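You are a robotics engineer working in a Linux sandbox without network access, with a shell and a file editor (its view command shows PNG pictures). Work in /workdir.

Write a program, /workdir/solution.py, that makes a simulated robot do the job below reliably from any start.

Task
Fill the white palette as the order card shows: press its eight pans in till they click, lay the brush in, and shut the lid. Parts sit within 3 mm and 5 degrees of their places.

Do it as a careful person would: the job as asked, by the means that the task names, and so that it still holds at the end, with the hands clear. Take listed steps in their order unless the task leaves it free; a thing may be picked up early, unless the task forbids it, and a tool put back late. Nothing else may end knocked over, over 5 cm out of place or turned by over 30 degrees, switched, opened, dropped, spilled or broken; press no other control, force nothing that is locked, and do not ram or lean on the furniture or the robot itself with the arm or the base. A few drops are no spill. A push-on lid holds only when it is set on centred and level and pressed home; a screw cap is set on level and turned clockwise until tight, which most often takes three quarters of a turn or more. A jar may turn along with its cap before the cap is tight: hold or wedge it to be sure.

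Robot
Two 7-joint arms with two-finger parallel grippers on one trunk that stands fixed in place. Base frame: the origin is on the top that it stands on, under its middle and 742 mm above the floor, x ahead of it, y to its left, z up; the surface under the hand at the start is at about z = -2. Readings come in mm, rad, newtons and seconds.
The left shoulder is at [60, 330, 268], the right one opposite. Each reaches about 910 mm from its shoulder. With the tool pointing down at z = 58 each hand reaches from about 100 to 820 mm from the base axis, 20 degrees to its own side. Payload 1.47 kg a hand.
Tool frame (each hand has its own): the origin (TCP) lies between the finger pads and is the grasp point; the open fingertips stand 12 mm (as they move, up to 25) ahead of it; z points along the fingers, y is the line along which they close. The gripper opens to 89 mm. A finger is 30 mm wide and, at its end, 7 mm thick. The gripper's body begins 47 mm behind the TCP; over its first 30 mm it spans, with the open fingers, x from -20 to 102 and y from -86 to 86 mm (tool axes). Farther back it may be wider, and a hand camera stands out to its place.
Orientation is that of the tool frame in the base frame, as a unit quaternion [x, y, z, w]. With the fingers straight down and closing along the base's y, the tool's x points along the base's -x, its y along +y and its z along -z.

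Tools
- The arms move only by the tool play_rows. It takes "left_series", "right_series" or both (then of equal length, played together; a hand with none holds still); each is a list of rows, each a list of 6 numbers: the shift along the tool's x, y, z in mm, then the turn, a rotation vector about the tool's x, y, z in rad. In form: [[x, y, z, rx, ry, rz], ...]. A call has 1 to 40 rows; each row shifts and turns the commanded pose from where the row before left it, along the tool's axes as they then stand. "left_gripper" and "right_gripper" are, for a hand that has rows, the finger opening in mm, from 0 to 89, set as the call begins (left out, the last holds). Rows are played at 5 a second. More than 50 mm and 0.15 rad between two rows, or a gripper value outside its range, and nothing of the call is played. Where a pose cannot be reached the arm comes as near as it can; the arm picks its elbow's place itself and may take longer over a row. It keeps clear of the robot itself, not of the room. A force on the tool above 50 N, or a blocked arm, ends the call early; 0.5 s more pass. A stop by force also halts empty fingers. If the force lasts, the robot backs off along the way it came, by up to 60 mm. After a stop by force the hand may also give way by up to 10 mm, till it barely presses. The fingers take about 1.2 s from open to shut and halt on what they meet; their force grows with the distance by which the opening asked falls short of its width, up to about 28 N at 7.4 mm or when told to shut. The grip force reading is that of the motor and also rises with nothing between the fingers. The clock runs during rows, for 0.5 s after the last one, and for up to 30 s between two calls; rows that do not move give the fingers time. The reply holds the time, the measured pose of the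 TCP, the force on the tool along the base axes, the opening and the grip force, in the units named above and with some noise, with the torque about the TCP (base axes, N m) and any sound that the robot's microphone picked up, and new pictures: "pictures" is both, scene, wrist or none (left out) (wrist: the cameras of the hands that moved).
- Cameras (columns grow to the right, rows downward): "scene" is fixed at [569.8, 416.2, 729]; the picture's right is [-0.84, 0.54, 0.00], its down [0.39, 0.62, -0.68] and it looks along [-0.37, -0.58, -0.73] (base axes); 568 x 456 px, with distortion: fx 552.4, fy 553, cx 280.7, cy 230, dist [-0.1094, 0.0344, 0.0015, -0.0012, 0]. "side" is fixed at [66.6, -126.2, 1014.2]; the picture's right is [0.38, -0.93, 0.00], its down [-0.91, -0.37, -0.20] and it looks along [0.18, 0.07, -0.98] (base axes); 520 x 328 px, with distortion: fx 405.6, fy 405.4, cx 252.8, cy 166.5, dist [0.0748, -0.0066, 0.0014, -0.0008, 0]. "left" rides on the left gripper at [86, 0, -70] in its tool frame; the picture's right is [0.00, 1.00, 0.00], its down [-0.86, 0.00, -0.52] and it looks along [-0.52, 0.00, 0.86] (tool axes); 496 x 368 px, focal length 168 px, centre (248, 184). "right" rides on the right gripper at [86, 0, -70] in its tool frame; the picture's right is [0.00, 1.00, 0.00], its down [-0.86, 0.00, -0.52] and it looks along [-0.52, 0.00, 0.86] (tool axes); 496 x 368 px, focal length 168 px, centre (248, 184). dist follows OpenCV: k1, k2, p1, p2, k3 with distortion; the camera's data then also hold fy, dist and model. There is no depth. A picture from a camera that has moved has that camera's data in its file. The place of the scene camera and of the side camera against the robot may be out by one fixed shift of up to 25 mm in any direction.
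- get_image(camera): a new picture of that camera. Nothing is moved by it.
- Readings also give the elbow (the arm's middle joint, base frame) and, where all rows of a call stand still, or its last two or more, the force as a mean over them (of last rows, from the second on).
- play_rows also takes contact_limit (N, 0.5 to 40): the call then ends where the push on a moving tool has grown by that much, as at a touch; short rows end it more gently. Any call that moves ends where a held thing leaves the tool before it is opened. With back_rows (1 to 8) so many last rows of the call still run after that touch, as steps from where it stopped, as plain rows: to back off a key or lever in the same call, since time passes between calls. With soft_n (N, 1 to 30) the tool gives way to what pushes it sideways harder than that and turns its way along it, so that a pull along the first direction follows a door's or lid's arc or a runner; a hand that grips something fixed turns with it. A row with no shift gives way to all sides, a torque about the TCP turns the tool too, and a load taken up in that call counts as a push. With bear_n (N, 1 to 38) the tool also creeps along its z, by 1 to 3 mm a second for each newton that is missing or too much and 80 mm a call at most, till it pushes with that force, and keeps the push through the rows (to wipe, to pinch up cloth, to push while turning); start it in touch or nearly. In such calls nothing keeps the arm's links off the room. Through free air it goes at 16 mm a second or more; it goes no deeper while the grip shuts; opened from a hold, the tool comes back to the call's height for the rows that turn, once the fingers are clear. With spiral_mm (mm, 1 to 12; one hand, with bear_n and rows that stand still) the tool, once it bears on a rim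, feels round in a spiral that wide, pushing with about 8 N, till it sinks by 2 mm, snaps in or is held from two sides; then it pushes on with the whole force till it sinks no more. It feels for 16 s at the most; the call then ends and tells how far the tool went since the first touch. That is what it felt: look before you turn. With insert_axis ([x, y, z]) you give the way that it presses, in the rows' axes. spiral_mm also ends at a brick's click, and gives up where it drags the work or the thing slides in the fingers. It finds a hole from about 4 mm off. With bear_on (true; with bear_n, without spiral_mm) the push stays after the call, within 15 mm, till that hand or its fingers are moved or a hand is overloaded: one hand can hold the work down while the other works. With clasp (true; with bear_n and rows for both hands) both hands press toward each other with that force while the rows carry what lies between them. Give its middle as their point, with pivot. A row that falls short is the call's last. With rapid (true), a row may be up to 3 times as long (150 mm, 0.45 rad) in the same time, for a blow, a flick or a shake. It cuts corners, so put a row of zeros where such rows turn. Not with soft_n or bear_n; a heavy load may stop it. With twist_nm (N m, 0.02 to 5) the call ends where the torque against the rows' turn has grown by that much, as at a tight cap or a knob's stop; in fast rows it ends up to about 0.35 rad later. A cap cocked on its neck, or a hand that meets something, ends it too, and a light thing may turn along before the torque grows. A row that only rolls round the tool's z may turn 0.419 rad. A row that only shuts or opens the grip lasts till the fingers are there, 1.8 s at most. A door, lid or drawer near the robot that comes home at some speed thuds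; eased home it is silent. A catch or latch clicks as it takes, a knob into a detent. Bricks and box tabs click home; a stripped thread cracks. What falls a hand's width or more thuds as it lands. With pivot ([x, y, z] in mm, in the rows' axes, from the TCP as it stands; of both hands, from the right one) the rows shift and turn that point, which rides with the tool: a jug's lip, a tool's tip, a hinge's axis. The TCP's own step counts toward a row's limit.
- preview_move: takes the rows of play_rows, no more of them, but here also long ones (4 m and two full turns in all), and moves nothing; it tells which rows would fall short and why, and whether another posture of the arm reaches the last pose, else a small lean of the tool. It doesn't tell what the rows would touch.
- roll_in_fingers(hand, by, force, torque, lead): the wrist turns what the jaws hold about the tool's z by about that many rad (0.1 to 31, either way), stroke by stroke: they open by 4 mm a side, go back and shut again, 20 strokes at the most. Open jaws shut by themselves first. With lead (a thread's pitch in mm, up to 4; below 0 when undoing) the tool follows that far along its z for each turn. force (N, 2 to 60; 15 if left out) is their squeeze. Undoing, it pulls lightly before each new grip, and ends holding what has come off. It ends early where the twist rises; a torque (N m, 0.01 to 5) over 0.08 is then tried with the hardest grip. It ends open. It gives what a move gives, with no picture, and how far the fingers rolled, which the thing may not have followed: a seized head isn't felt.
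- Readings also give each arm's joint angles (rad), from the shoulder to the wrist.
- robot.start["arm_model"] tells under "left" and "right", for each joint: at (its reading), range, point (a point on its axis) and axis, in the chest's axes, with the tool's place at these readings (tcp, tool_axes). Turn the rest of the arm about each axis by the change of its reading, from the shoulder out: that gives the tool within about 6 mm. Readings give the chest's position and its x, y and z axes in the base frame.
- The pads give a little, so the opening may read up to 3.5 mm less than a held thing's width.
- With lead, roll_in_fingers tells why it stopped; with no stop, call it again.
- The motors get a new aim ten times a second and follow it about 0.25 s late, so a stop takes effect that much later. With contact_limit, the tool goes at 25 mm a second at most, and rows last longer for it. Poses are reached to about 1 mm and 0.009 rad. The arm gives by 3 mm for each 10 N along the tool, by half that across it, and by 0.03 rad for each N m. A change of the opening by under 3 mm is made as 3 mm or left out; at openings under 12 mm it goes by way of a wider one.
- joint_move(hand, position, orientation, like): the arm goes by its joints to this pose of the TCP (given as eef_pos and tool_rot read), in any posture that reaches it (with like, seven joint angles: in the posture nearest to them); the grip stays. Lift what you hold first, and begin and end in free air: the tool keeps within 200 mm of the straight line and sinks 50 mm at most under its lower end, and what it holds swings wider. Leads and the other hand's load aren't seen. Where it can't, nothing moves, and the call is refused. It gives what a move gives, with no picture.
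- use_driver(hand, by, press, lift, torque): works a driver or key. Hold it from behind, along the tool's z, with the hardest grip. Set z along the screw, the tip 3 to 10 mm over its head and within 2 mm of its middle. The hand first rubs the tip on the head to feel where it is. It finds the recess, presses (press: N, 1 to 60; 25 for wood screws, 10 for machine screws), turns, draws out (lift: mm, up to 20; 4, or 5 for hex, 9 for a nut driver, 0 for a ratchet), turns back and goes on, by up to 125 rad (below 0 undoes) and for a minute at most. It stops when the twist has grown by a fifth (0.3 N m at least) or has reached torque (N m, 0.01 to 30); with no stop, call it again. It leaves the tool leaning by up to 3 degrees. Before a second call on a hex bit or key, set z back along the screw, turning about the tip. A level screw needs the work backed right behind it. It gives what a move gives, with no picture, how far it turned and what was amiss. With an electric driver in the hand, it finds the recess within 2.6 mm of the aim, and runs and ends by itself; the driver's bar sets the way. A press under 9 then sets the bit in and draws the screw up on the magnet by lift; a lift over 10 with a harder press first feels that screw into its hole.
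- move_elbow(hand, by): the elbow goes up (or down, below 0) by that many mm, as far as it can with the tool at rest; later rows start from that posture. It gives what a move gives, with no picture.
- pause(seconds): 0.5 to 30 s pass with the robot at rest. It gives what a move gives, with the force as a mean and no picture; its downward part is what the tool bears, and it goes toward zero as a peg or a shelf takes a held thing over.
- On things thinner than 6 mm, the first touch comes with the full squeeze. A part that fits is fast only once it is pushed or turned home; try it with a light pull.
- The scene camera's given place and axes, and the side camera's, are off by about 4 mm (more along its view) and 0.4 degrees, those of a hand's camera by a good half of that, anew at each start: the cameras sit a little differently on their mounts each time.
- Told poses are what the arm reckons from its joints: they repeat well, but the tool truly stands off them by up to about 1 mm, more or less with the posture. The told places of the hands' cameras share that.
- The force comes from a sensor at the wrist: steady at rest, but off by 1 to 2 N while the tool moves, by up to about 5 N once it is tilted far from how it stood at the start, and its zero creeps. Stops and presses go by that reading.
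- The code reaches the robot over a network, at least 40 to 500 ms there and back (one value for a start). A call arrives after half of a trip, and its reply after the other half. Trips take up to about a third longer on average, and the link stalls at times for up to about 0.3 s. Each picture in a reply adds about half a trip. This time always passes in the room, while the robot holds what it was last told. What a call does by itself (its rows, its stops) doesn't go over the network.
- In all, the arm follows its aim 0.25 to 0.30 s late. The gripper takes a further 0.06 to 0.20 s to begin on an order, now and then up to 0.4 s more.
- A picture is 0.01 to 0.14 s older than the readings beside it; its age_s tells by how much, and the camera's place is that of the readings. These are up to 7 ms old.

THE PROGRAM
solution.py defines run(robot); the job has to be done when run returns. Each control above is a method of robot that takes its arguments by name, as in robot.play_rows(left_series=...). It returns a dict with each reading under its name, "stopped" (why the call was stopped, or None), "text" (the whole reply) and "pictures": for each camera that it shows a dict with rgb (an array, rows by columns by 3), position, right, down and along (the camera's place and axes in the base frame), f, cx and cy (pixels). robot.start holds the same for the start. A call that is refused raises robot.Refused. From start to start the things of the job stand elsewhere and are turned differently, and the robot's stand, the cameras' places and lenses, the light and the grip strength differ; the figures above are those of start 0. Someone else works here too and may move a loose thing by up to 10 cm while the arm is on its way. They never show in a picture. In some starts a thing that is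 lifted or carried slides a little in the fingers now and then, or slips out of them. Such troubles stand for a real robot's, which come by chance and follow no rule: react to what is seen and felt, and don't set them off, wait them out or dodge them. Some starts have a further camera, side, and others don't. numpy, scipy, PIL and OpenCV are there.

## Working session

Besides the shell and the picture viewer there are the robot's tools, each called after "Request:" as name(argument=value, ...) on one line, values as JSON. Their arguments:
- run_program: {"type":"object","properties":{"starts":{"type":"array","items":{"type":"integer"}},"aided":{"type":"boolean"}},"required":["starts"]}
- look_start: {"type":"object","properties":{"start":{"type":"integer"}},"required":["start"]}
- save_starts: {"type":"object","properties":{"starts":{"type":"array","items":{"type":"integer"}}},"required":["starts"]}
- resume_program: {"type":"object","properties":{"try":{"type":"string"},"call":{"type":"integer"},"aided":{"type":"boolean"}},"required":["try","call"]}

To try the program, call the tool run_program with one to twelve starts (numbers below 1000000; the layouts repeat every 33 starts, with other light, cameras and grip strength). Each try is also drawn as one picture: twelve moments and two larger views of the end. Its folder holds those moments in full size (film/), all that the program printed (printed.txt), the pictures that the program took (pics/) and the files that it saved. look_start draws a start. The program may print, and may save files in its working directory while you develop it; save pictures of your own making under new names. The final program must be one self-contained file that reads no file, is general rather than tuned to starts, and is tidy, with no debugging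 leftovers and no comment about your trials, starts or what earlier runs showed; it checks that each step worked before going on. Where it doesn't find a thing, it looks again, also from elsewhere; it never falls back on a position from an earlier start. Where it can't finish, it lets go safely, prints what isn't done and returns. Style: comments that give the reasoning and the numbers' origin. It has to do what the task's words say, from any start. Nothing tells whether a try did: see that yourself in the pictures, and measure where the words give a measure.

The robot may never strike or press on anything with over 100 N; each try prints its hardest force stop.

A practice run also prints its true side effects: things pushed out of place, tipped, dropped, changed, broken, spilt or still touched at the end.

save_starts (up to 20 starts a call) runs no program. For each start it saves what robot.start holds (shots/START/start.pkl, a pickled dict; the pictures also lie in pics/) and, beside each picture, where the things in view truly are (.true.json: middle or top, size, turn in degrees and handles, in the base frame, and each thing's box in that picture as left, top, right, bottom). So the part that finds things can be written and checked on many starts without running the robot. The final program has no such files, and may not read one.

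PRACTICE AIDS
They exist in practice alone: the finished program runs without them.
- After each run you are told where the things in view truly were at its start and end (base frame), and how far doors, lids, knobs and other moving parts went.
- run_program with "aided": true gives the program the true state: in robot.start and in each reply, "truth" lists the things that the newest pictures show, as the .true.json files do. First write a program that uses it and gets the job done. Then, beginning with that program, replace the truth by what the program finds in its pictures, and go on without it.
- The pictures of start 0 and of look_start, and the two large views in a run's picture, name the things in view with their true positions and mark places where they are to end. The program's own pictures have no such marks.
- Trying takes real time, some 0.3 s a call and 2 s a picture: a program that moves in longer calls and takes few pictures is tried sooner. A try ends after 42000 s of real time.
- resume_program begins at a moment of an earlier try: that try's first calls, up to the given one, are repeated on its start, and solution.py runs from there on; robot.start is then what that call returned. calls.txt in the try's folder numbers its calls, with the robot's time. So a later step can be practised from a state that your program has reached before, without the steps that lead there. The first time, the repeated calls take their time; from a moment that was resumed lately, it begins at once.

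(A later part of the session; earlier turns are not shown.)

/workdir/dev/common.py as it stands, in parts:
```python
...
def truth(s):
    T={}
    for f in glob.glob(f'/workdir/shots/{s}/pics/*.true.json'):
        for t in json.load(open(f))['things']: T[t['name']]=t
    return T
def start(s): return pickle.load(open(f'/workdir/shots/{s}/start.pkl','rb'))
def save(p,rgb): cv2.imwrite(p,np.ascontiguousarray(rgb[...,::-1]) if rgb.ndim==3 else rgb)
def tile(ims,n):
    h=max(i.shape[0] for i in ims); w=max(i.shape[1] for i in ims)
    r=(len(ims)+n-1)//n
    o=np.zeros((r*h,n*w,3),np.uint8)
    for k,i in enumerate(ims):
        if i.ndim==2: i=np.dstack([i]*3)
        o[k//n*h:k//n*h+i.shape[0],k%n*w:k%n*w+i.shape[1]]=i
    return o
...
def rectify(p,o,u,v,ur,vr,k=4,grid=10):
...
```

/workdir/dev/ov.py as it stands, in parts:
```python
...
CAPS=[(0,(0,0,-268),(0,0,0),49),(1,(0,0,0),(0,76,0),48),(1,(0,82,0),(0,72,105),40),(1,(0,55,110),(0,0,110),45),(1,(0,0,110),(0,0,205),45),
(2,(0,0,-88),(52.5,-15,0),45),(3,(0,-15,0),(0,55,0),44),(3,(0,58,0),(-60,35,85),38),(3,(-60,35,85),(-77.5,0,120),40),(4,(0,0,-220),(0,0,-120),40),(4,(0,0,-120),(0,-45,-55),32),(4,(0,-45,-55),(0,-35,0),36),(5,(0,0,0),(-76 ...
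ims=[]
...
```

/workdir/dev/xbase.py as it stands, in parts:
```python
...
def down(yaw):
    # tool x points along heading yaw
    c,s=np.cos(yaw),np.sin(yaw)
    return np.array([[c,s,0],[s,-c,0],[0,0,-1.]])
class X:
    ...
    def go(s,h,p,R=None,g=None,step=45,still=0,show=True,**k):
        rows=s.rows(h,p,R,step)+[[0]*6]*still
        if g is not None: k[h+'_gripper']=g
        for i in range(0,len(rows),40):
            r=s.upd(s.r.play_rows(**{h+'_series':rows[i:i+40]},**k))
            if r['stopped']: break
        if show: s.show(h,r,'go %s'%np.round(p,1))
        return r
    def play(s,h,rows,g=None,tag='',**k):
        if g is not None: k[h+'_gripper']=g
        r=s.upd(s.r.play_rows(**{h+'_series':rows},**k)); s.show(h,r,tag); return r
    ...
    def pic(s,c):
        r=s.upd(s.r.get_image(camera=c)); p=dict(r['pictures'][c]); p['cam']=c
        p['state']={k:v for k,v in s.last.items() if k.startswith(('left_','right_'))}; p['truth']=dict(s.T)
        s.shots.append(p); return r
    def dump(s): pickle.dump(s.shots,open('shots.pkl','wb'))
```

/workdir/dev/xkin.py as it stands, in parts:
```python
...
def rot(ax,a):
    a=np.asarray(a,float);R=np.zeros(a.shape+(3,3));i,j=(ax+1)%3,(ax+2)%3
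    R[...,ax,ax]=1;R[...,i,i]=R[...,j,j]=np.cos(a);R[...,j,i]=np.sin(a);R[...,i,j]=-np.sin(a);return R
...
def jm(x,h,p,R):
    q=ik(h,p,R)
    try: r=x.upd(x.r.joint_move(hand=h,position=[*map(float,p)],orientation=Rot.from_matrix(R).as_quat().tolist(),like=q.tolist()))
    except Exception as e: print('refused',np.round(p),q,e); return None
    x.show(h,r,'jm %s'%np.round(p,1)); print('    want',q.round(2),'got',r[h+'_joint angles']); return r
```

View /workdir/tmp/a.png

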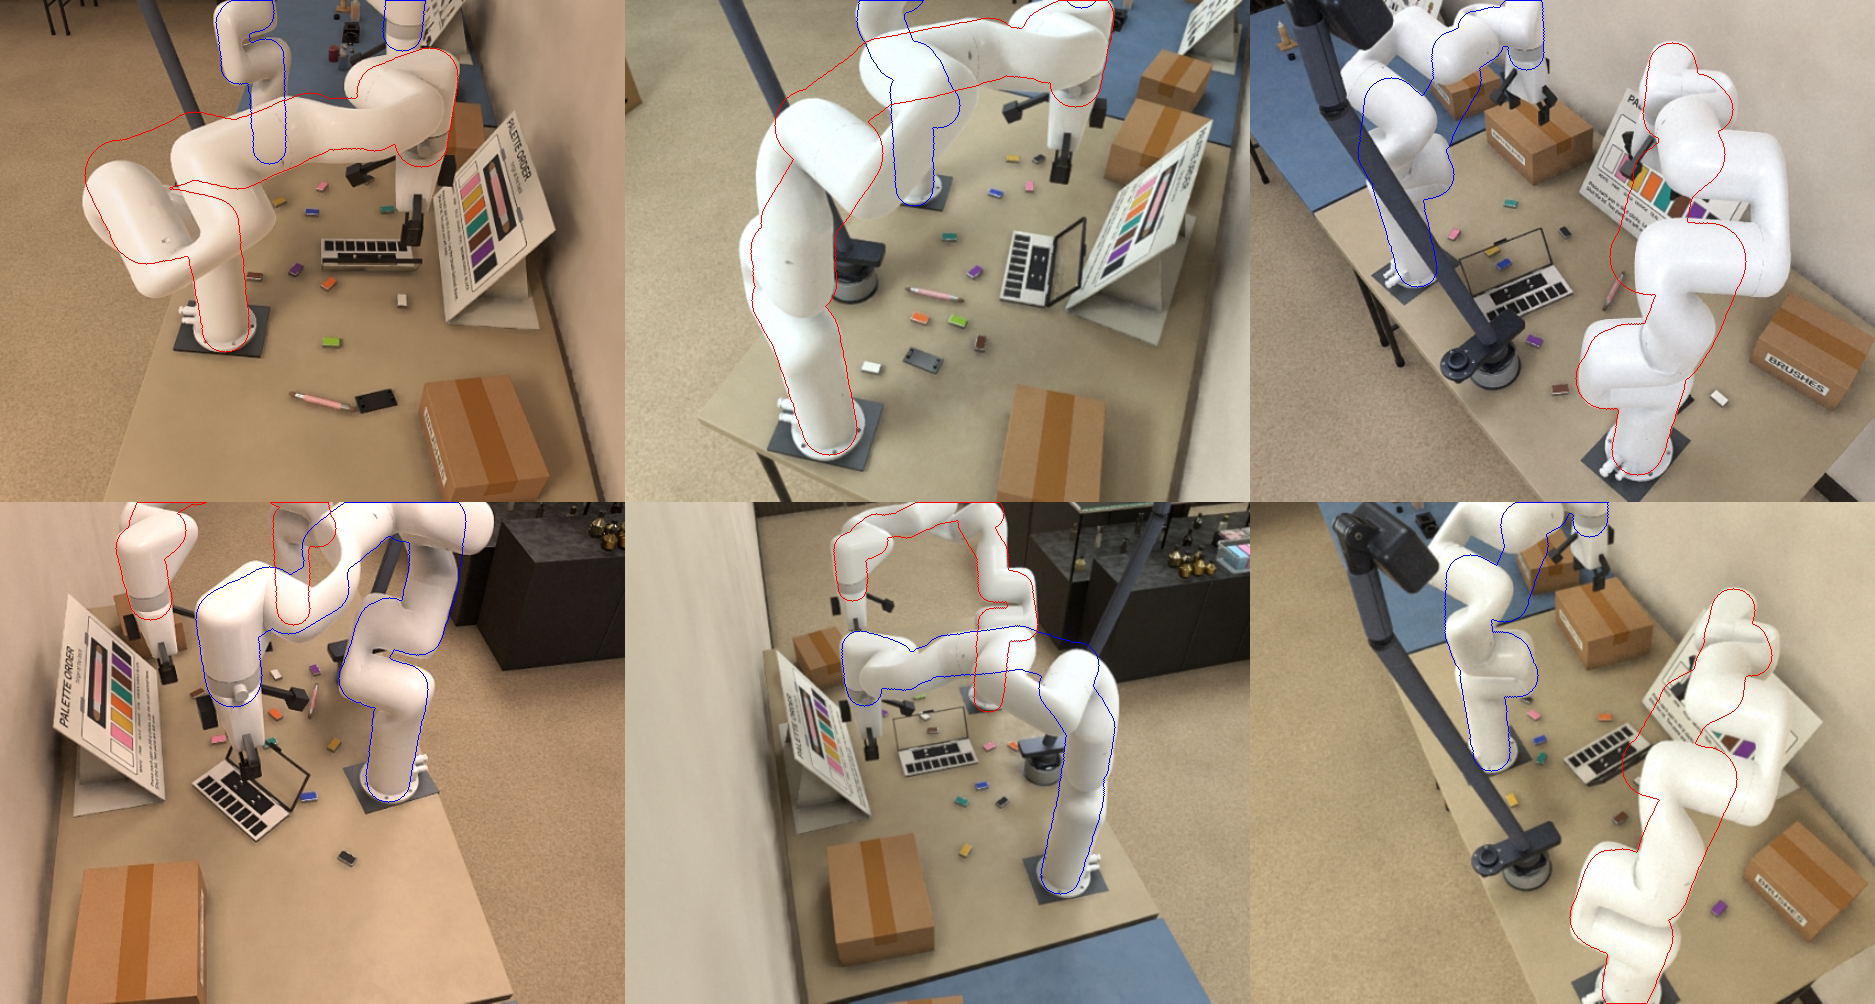

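Request:
run_program(starts=[0], aided=true)

```text
start 0: the program ran to its end; ended at 108 s after 59 calls; force stops 0; side effects: none; picture: runs/007_start0/film.png
truly, at the start (base frame, mm): refill palette middle [289.0, -228.0, 4.0], turned -176.0 degrees; double brush middle [52.0, -118.0, 4.0], turned 77.0 degrees; white eyeshadow pan middle [226.0, -122.0, 3.0], turned -5.0 degrees; pink eyeshadow pan middle [88.0, -3.0, 3.0], turned 3.0 degrees; gold eyeshadow pan middle [231.0, -19.0, 3.0], turned 76.0 degrees; orange eyeshadow pan middle [134.0, -131.0, 3.0], turned 146.0 degrees; teal eyeshadow pan middle [348.0, 65.0, 3.0], turned -42.0 degrees; brown eyeshadow pan middle [172.0, -47.0, 3.0], turned 2.0 degrees; purple eyeshadow pan middle [126.0, -236.0, 3.0], turned 33.0 degrees; black eyeshadow pan middle [117.0, 221.0, 3.0], turned 49.0 degrees; carton of brushes middle [494.0, -601.0, 43.0], turned -84.0 degrees; order card middle [581.0, -80.0, 131.0], turned -85.0 degrees; brush stand middle [223.0, -469.0, 6.0], turned -5.0 degrees; refill palette lid middle [295.0, -309.0, 41.0], turned to 125.8 degrees (shut 0.0, open 135.0); green eyeshadow pan middle [257.0, -361.0, 3.0], turned -93.0 degrees; blue eyeshadow pan middle [220.0, 43.0, 3.0], turned -96.0 degrees
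truly, at the end (base frame, mm): refill palette middle [289.0, -228.0, 4.0], turned -176.0 degrees; double brush middle [52.0, -118.0, 4.0], turned 77.0 degrees; white eyeshadow pan middle [226.0, -122.0, 3.0], turned -5.0 degrees; pink eyeshadow pan middle [88.0, -3.0, 3.0], turned 3.0 degrees; gold eyeshadow pan middle [231.0, -19.0, 3.0], turned 76.0 degrees; orange eyeshadow pan middle [134.0, -131.0, 3.0], turned 146.0 degrees; teal eyeshadow pan middle [348.0, 65.0, 3.0], turned -42.0 degrees; brown eyeshadow pan middle [172.0, -47.0, 3.0], turned 2.0 degrees; purple eyeshadow pan middle [126.0, -236.0, 3.0], turned 33.0 degrees; black eyeshadow pan middle [117.0, 221.0, 3.0], turned 49.0 degrees; blue eyeshadow pan middle [220.0, 43.0, 3.0], turned -96.0 degrees; refill palette lid middle [295.0, -309.0, 41.0], turned to 125.8 degrees (shut 0.0, open 135.0); green eyeshadow pan middle [257.0, -361.0, 3.0], turned -93.0 degrees; brush stand middle [223.0, -469.0, 6.0], turned -5.0 degrees; carton of blotters middle [596.0, 665.0, 48.0], turned -104.0 degrees; order card middle [581.0, -80.0, 131.0], turned -85.0 degrees
truly, parts that move: refill palette lid turns from 0 (shut) to 135 (open) degrees: 125.8 at the start, 125.8 to 125.8 on the way, 125.8 at the end
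jm [250 600 300] t 2.7 [249.7, 600.2, 299.8] F [-0.2, 0.6, -0.9] w 88.7 0.1 []
    want [-0.95 -0.51 -0.01  2.31 -0.    1.34 -0.95] got [-0.956, -0.51, -0.002, 2.311, 0.0, 1.34, -0.955]
11.1 [0.421, -0.368, 0.262, 2.482, 0.119, 1.023, -0.098]
14.1 [0.204, -0.405, 0.466, 2.48, 0.209, 1.031, 1.332]
16.8 [0.424, 0.293, 0.794, 1.852, -0.236, 1.096, 2.108]
20.6 [0.248, -0.387, 0.426, 2.473, 0.183, 1.031, -0.15]
22.9 [-0.082, -0.902, -0.195, 2.81, -0.161, 1.229, -0.852]
mast g89 y0.0 [65. -0. 50.]  meet the robot's body 5.0 0.5
lbase g89 y0.0 [212. 242.  50.] uld meet the other arm 3.0 0.5
mast g89 y1.6 [110.  -0.  50.]  meet the robot's body 5.0 0.5
lbase g89 y1.6 [211. 242.  49.] uld meet the other arm 3.0 0.8
mast g89 y3.1 [118.  -0.  50.]  meet the robot's body 3.0 0.7
lbase g89 y3.1 [211. 242.  49.] uld meet the other arm 4.0 0.5
mast g44 y0.0 [65. -0. 50.]  meet the robot's body 5.0 0.5
lbase g44 y0.0 [210. 243.  50.] uld meet the other arm 5.0 0.5
mast g44 y1.6 [99. -0. 50.]  meet the robot's body 4.0 0.5
lbase g44 y1.6 [211. 242.  51.] uld meet the other arm 3.0 0.7
mast g44 y3.1 [120.  -0.  50.]  meet the robot's body 5.0 0.5
lbase g44 y3.1 [210. 242.  49.] uld meet the other arm 3.0 0.5
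own y0.0 [ 208. -422.   50.] (1 is at the shoulder) 4.0 0.4
own y1.6 [ 207. -422.   50.] (1 is at the shoulder) 4.0 0.4
```

```bash
cd /workdir/dev; python3 - <<'E'
import re
s=open('ov.py').read()
s=s.replace("(2,(0,0,-88),(52.5,-15,0),45),(3,(0,-15,0),(0,55,0),44),(3,(0,58,0),(-60,35,85),38),(3,(-60,35,85),(-77.5,0,120),40),(4,(0,0,-220),(0,0,-120),40),(4,(0,0,-120),(0,-45,-55),32),(4,(0,-45,-55),(0,-35,0),36)",
"(2,(0,0,-88),(52.5,0,0),45),(3,(0,0,0),(0,-72,0),44),(3,(0,-85,0),(-77.5,-80,100),34),(3,(-77.5,-65,100),(-77.5,0,100),42),(4,(0,0,-240),(0,0,-150),40),(4,(0,0,-150),(0,-62,-70),30),(4,(0,-62,-70),(0,-62,0),30),(4,(0,-52,0),(0,0,0),39)")
s=s.replace("k=1.1","k=.85")
open('ov.py','w').write(s)
E
python3 ov.py; python3 -c "
from common import *
S=pickle.load(open('../runs/007_start0/shots.pkl','rb'))
a=np.radians(77);u=np.array([np.cos(a),np.sin(a),0]);v=np.array([-u[1],u[0],0])
b=tile([rectify(S[i],[52,-118,7],u,v,(-80,80),(-22,22),k=4.5) for i in (0,1)],2)
A=cv2.imread('../tmp/a.png')[...,::-1]
save('../tmp/a.png',np.vstack([A[:,:b.shape[1]],b]))
"; cd ..
cat dev/xbase.py dev/xkin.py - > solution.py <<'E'
def run(robot):
    x=X(robot); h='right'; x.pic(h)
    pal=x.T['refill palette']; c=np.array(pal['centre']); a=np.radians(pal['yaw']); z0=pal['foot_top_z'][0]
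    u=np.array([np.cos(a),np.sin(a),0]); v=np.array([-u[1],u[0],0]); Z=np.array([0,0,1.]); c[2]=z0
    R=down(a+np.pi); piv=c+47*v+Z*9.5
    jm(x,'left',[340,-60,60],down(np.pi/2)@rot(1,-0.5)); x.pic('left')
    for dv,dz in((-55,52),(-68,38),(-78,25),(-84,16),(-86,12),(-86,9),(-86,0)):
        x.go(h,piv+v*dv+Z*(dz+24),R,step=2,contact_limit=3); x.pic('left'); print(x.T['refill palette lid'],x.T['refill palette']['centre']) if dz==0 else print(x.T['refill palette lid']['now'])
    for i in range(6): 
        r=x.play(h,[[0,0,1,0,0,0],[0,0,.8,0,0,0],[0]*6,[0]*6],tag='step')
    x.go(h,c+Z*75,R); x.pic(h); x.pic('left'); print(x.T['refill palette lid'])
    x.dump()
E
```

```text
(no output)
```

View /workdir/tmp/a.png

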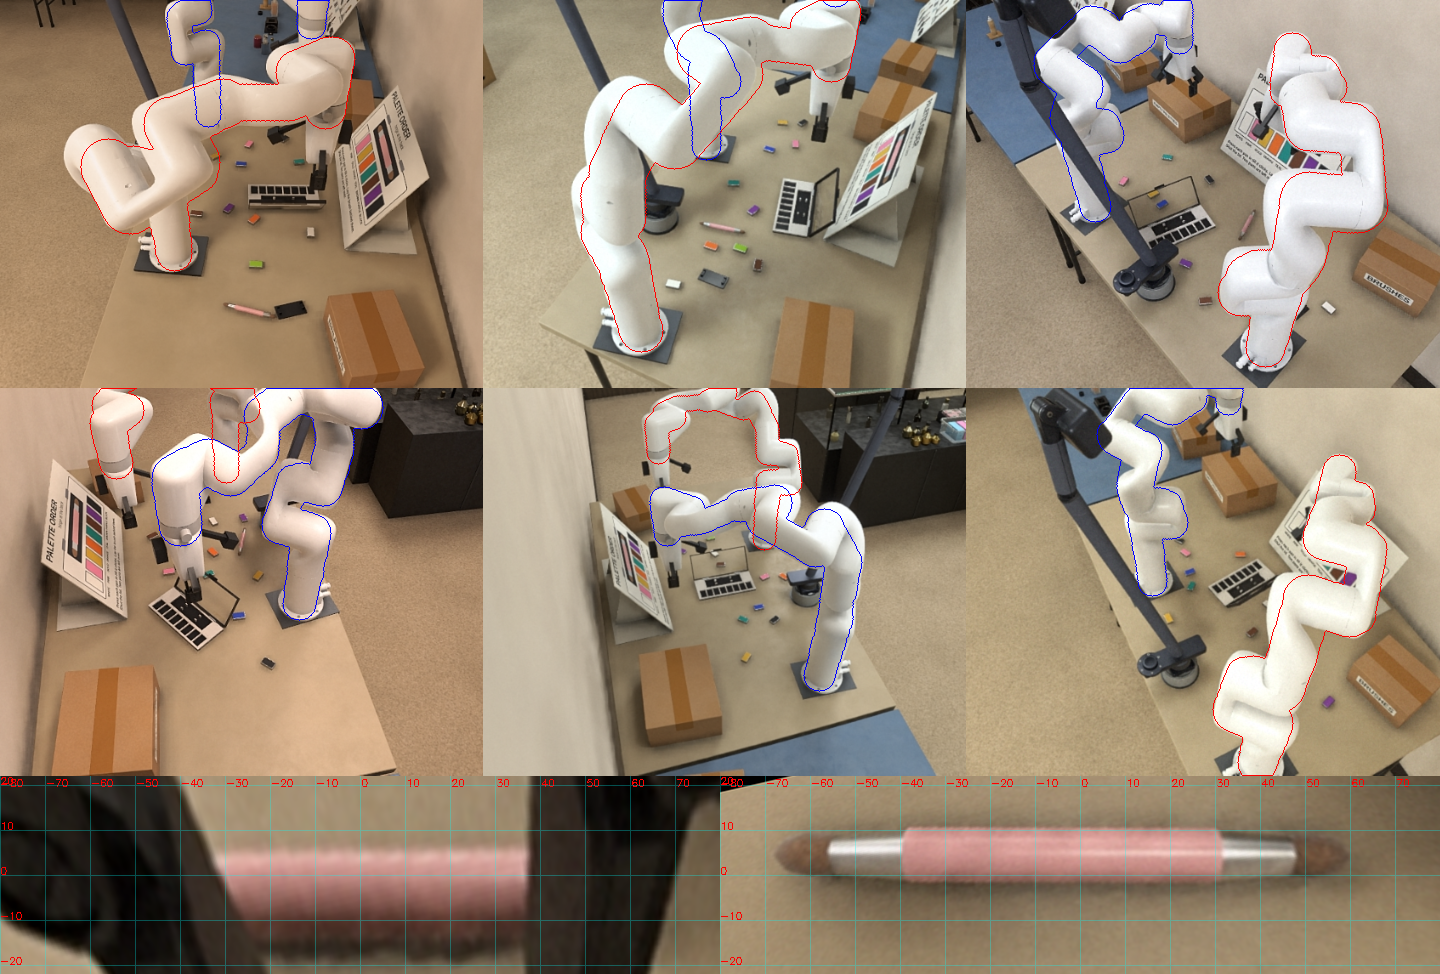

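Request:
resume_program(try="006_start0", call=125, aided=true)

```text
start 0: the program ran to its end; ended at 204 s after 26 calls; force stops 0; side effects: none; picture: runs/008_start0/film.png
truly, at the start (base frame, mm): refill palette middle [289.0, -228.0, 4.0], turned -176.0 degrees; double brush middle [52.0, -118.0, 4.0], turned 77.0 degrees; white eyeshadow pan middle [226.0, -122.0, 3.0], turned -5.0 degrees; pink eyeshadow pan middle [88.0, -3.0, 3.0], turned 3.0 degrees; gold eyeshadow pan middle [231.0, -19.0, 3.0], turned 76.0 degrees; orange eyeshadow pan middle [134.0, -131.0, 3.0], turned 146.0 degrees; teal eyeshadow pan middle [348.0, 65.0, 3.0], turned -42.0 degrees; brown eyeshadow pan middle [172.0, -47.0, 3.0], turned 2.0 degrees; purple eyeshadow pan middle [126.0, -236.0, 3.0], turned 33.0 degrees; black eyeshadow pan middle [117.0, 221.0, 3.0], turned 49.0 degrees; carton of brushes middle [494.0, -601.0, 43.0], turned -84.0 degrees; order card middle [581.0, -80.0, 131.0], turned -85.0 degrees; brush stand middle [223.0, -469.0, 6.0], turned -5.0 degrees; refill palette lid middle [295.0, -309.0, 41.0], turned to 125.8 degrees (shut 0.0, open 135.0); green eyeshadow pan middle [257.0, -361.0, 3.0], turned -93.0 degrees; blue eyeshadow pan middle [220.0, 43.0, 3.0], turned -96.0 degrees
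truly, at the end (base frame, mm): refill palette middle [293.0, -222.0, 4.0], turned -177.0 degrees; double brush middle [52.0, -118.0, 4.0], turned 77.0 degrees; white eyeshadow pan middle [376.0, -194.0, 7.0], turned 4.0 degrees; pink eyeshadow pan middle [88.0, -3.0, 3.0], turned 3.0 degrees; gold eyeshadow pan middle [328.0, -197.0, 7.0], turned 3.0 degrees; orange eyeshadow pan middle [134.0, -131.0, 3.0], turned 146.0 degrees; teal eyeshadow pan middle [348.0, 65.0, 3.0], turned -42.0 degrees; brown eyeshadow pan middle [172.0, -47.0, 3.0], turned 2.0 degrees; purple eyeshadow pan middle [126.0, -236.0, 3.0], turned 33.0 degrees; black eyeshadow pan middle [117.0, 221.0, 3.0], turned 49.0 degrees; refill palette lid middle [293.0, -222.0, 15.0], turned to -0.0 degrees (shut 0.0, open 135.0); green eyeshadow pan middle [257.0, -361.0, 3.0], turned -93.0 degrees; blue eyeshadow pan middle [220.0, 43.0, 3.0], turned -96.0 degrees; order card middle [581.0, -80.0, 131.0], turned -85.0 degrees; brush stand middle [223.0, -469.0, 6.0], turned -5.0 degrees; carton of brushes middle [494.0, -601.0, 43.0], turned -84.0 degrees
truly, parts that move: refill palette lid turns from 0 (shut) to 135 (open) degrees: 125.8 at the start, -0 to 135 on the way, -0 at the end
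jm [340 -60  60] t 175.3 [339.3, -59.8, 59.5] F [0.0, 0.6, -0.1] w 88.7 0.1 []
    want [0.77 0.22 0.18 2.41 1.19 0.27 1.39] got [0.757, 0.22, 0.199, 2.414, 1.194, 0.257, 1.379]
go [ 292.6 -214.    83.5] t 179.1 [291.8, -213.2, 83.9] F [0.4, -0.2, 0.0] w 0.0 22.3 []
33.7
go [ 291.9 -201.    69.5] t 182.2 [292.6, -201.1, 69.8] F [0.2, -0.1, 0.0] w 0.0 22.5 []
20.6
go [ 291.4 -191.    56.5] t 185.2 [291.0, -191.6, 56.5] F [0.3, -0.3, -0.1] w 0.0 22.5 []
9.6
go [ 291.1 -185.1   47.5] t 187.5 [291.0, -184.7, 47.9] F [0.3, 0.0, 0.1] w 0.0 23.2 []
2.6
go [ 291.  -183.1   43.5] t 189.2 [291.9, -183.9, 46.0] F [0.2, 0.1, 0.9] w 0.0 22.6 ['stopped in row 3 (right hand): the force on the tool changed by as much as ']
2.5
go [ 291.  -183.1   40.5] t 190.8 [291.7, -183.9, 45.8] F [0.0, -0.4, 1.6] w 0.0 22.3 ['stopped in row 2 (right hand): the force on the tool changed by as much as ']
2.5
go [ 291.  -183.1   31.5] t 192.5 [291.9, -183.8, 45.8] F [0.5, -0.1, 1.5] w 0.0 22.4 ['stopped in row 2 (right hand): the force on the tool changed by as much as ']
{'name': 'refill palette lid', 'centre': [293.0, -222.0, 17.0], 'handles': [[290.0, -173.0, 20.0]], 'moves': 'turns', 'axis': [1.0, 0.06, 0.0], 'pivot': [296.0, -269.0, 8.0], 'now': 2.5, 'shut_open': [0.0, 135.0]} [293.0, -222.0, 4.0]
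step t 194.4 [291.9, -183.8, 45.3] F [-0.8, -0.7, 4.9] w 0.0 23.0 []
step t 195.9 [291.9, -183.8, 44.9] F [-1.9, -1.4, 8.2] w 0.0 21.7 []
step t 197.5 [291.8, -183.9, 44.5] F [-2.5, -0.4, 11.5] w 0.0 21.8 []
step t 199.1 [292.0, -183.5, 42.6] F [-3.2, 0.2, 11.8] w 0.0 22.4 ['heard: click']
step t 200.7 [292.1, -183.4, 41.9] F [-4.9, -1.5, 16.7] w 0.0 21.6 []
step t 202.2 [292.1, -183.4, 41.9] F [-5.9, -2.4, 20.2] w 0.0 22.3 []
go [ 293. -222.   73.] t 203.5 [292.5, -223.0, 65.9] F [1.0, -0.3, 0.1] w 0.0 23.2 []
{'name': 'refill palette lid', 'centre': [293.0, -222.0, 15.0], 'handles': [[290.0, -173.0, 16.0]], 'moves': 'turns', 'axis': [1.0, 0.06, 0.0], 'pivot': [296.0, -269.0, 8.0], 'now': -0.0, 'shut_open': [0.0, 135.0]}
```

```bash
cd /workdir
cd dev; python3 -c "
from common import *
S=pickle.load(open('../runs/008_start0/shots.pkl','rb'))
a=np.radians(-176.6);u=np.array([np.cos(a),np.sin(a),0]);v=np.array([-u[1],u[0],0]);Z=np.array([0,0,1.])
up=lambda i:cv2.resize(i[60:250,100:400][::-1,::-1],None,fx=2,fy=2,interpolation=cv2.INTER_CUBIC)
top=tile([up(S[1]['rgb']),up(S[-1]['rgb']),rectify(S[-2],[293,-222,20],u,v,(-120,120),(-70,70),k=2.5,grid=20)],3)
ims=[]
for s,c in((15,'right'),(0,'left'),(12,'left')):
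    t=truth(s)['order card'];a=np.radians(t['yaw']);u=np.array([np.cos(a),np.sin(a),0]);v=np.array([-u[1],u[0],0]);o=np.array([*t['centre'][:2],t['foot_top_z'][0]])-96.5*v
    sl=np.radians(62);ims.append(rectify(start(s)['pictures'][c],o,u,v*np.cos(sl)+Z*np.sin(sl),(-240,240),(-20,340),k=1.25,grid=40))
save('../tmp/a.png',np.vstack([top,tile(ims,3)]))
"
```

```text
(no output)
```

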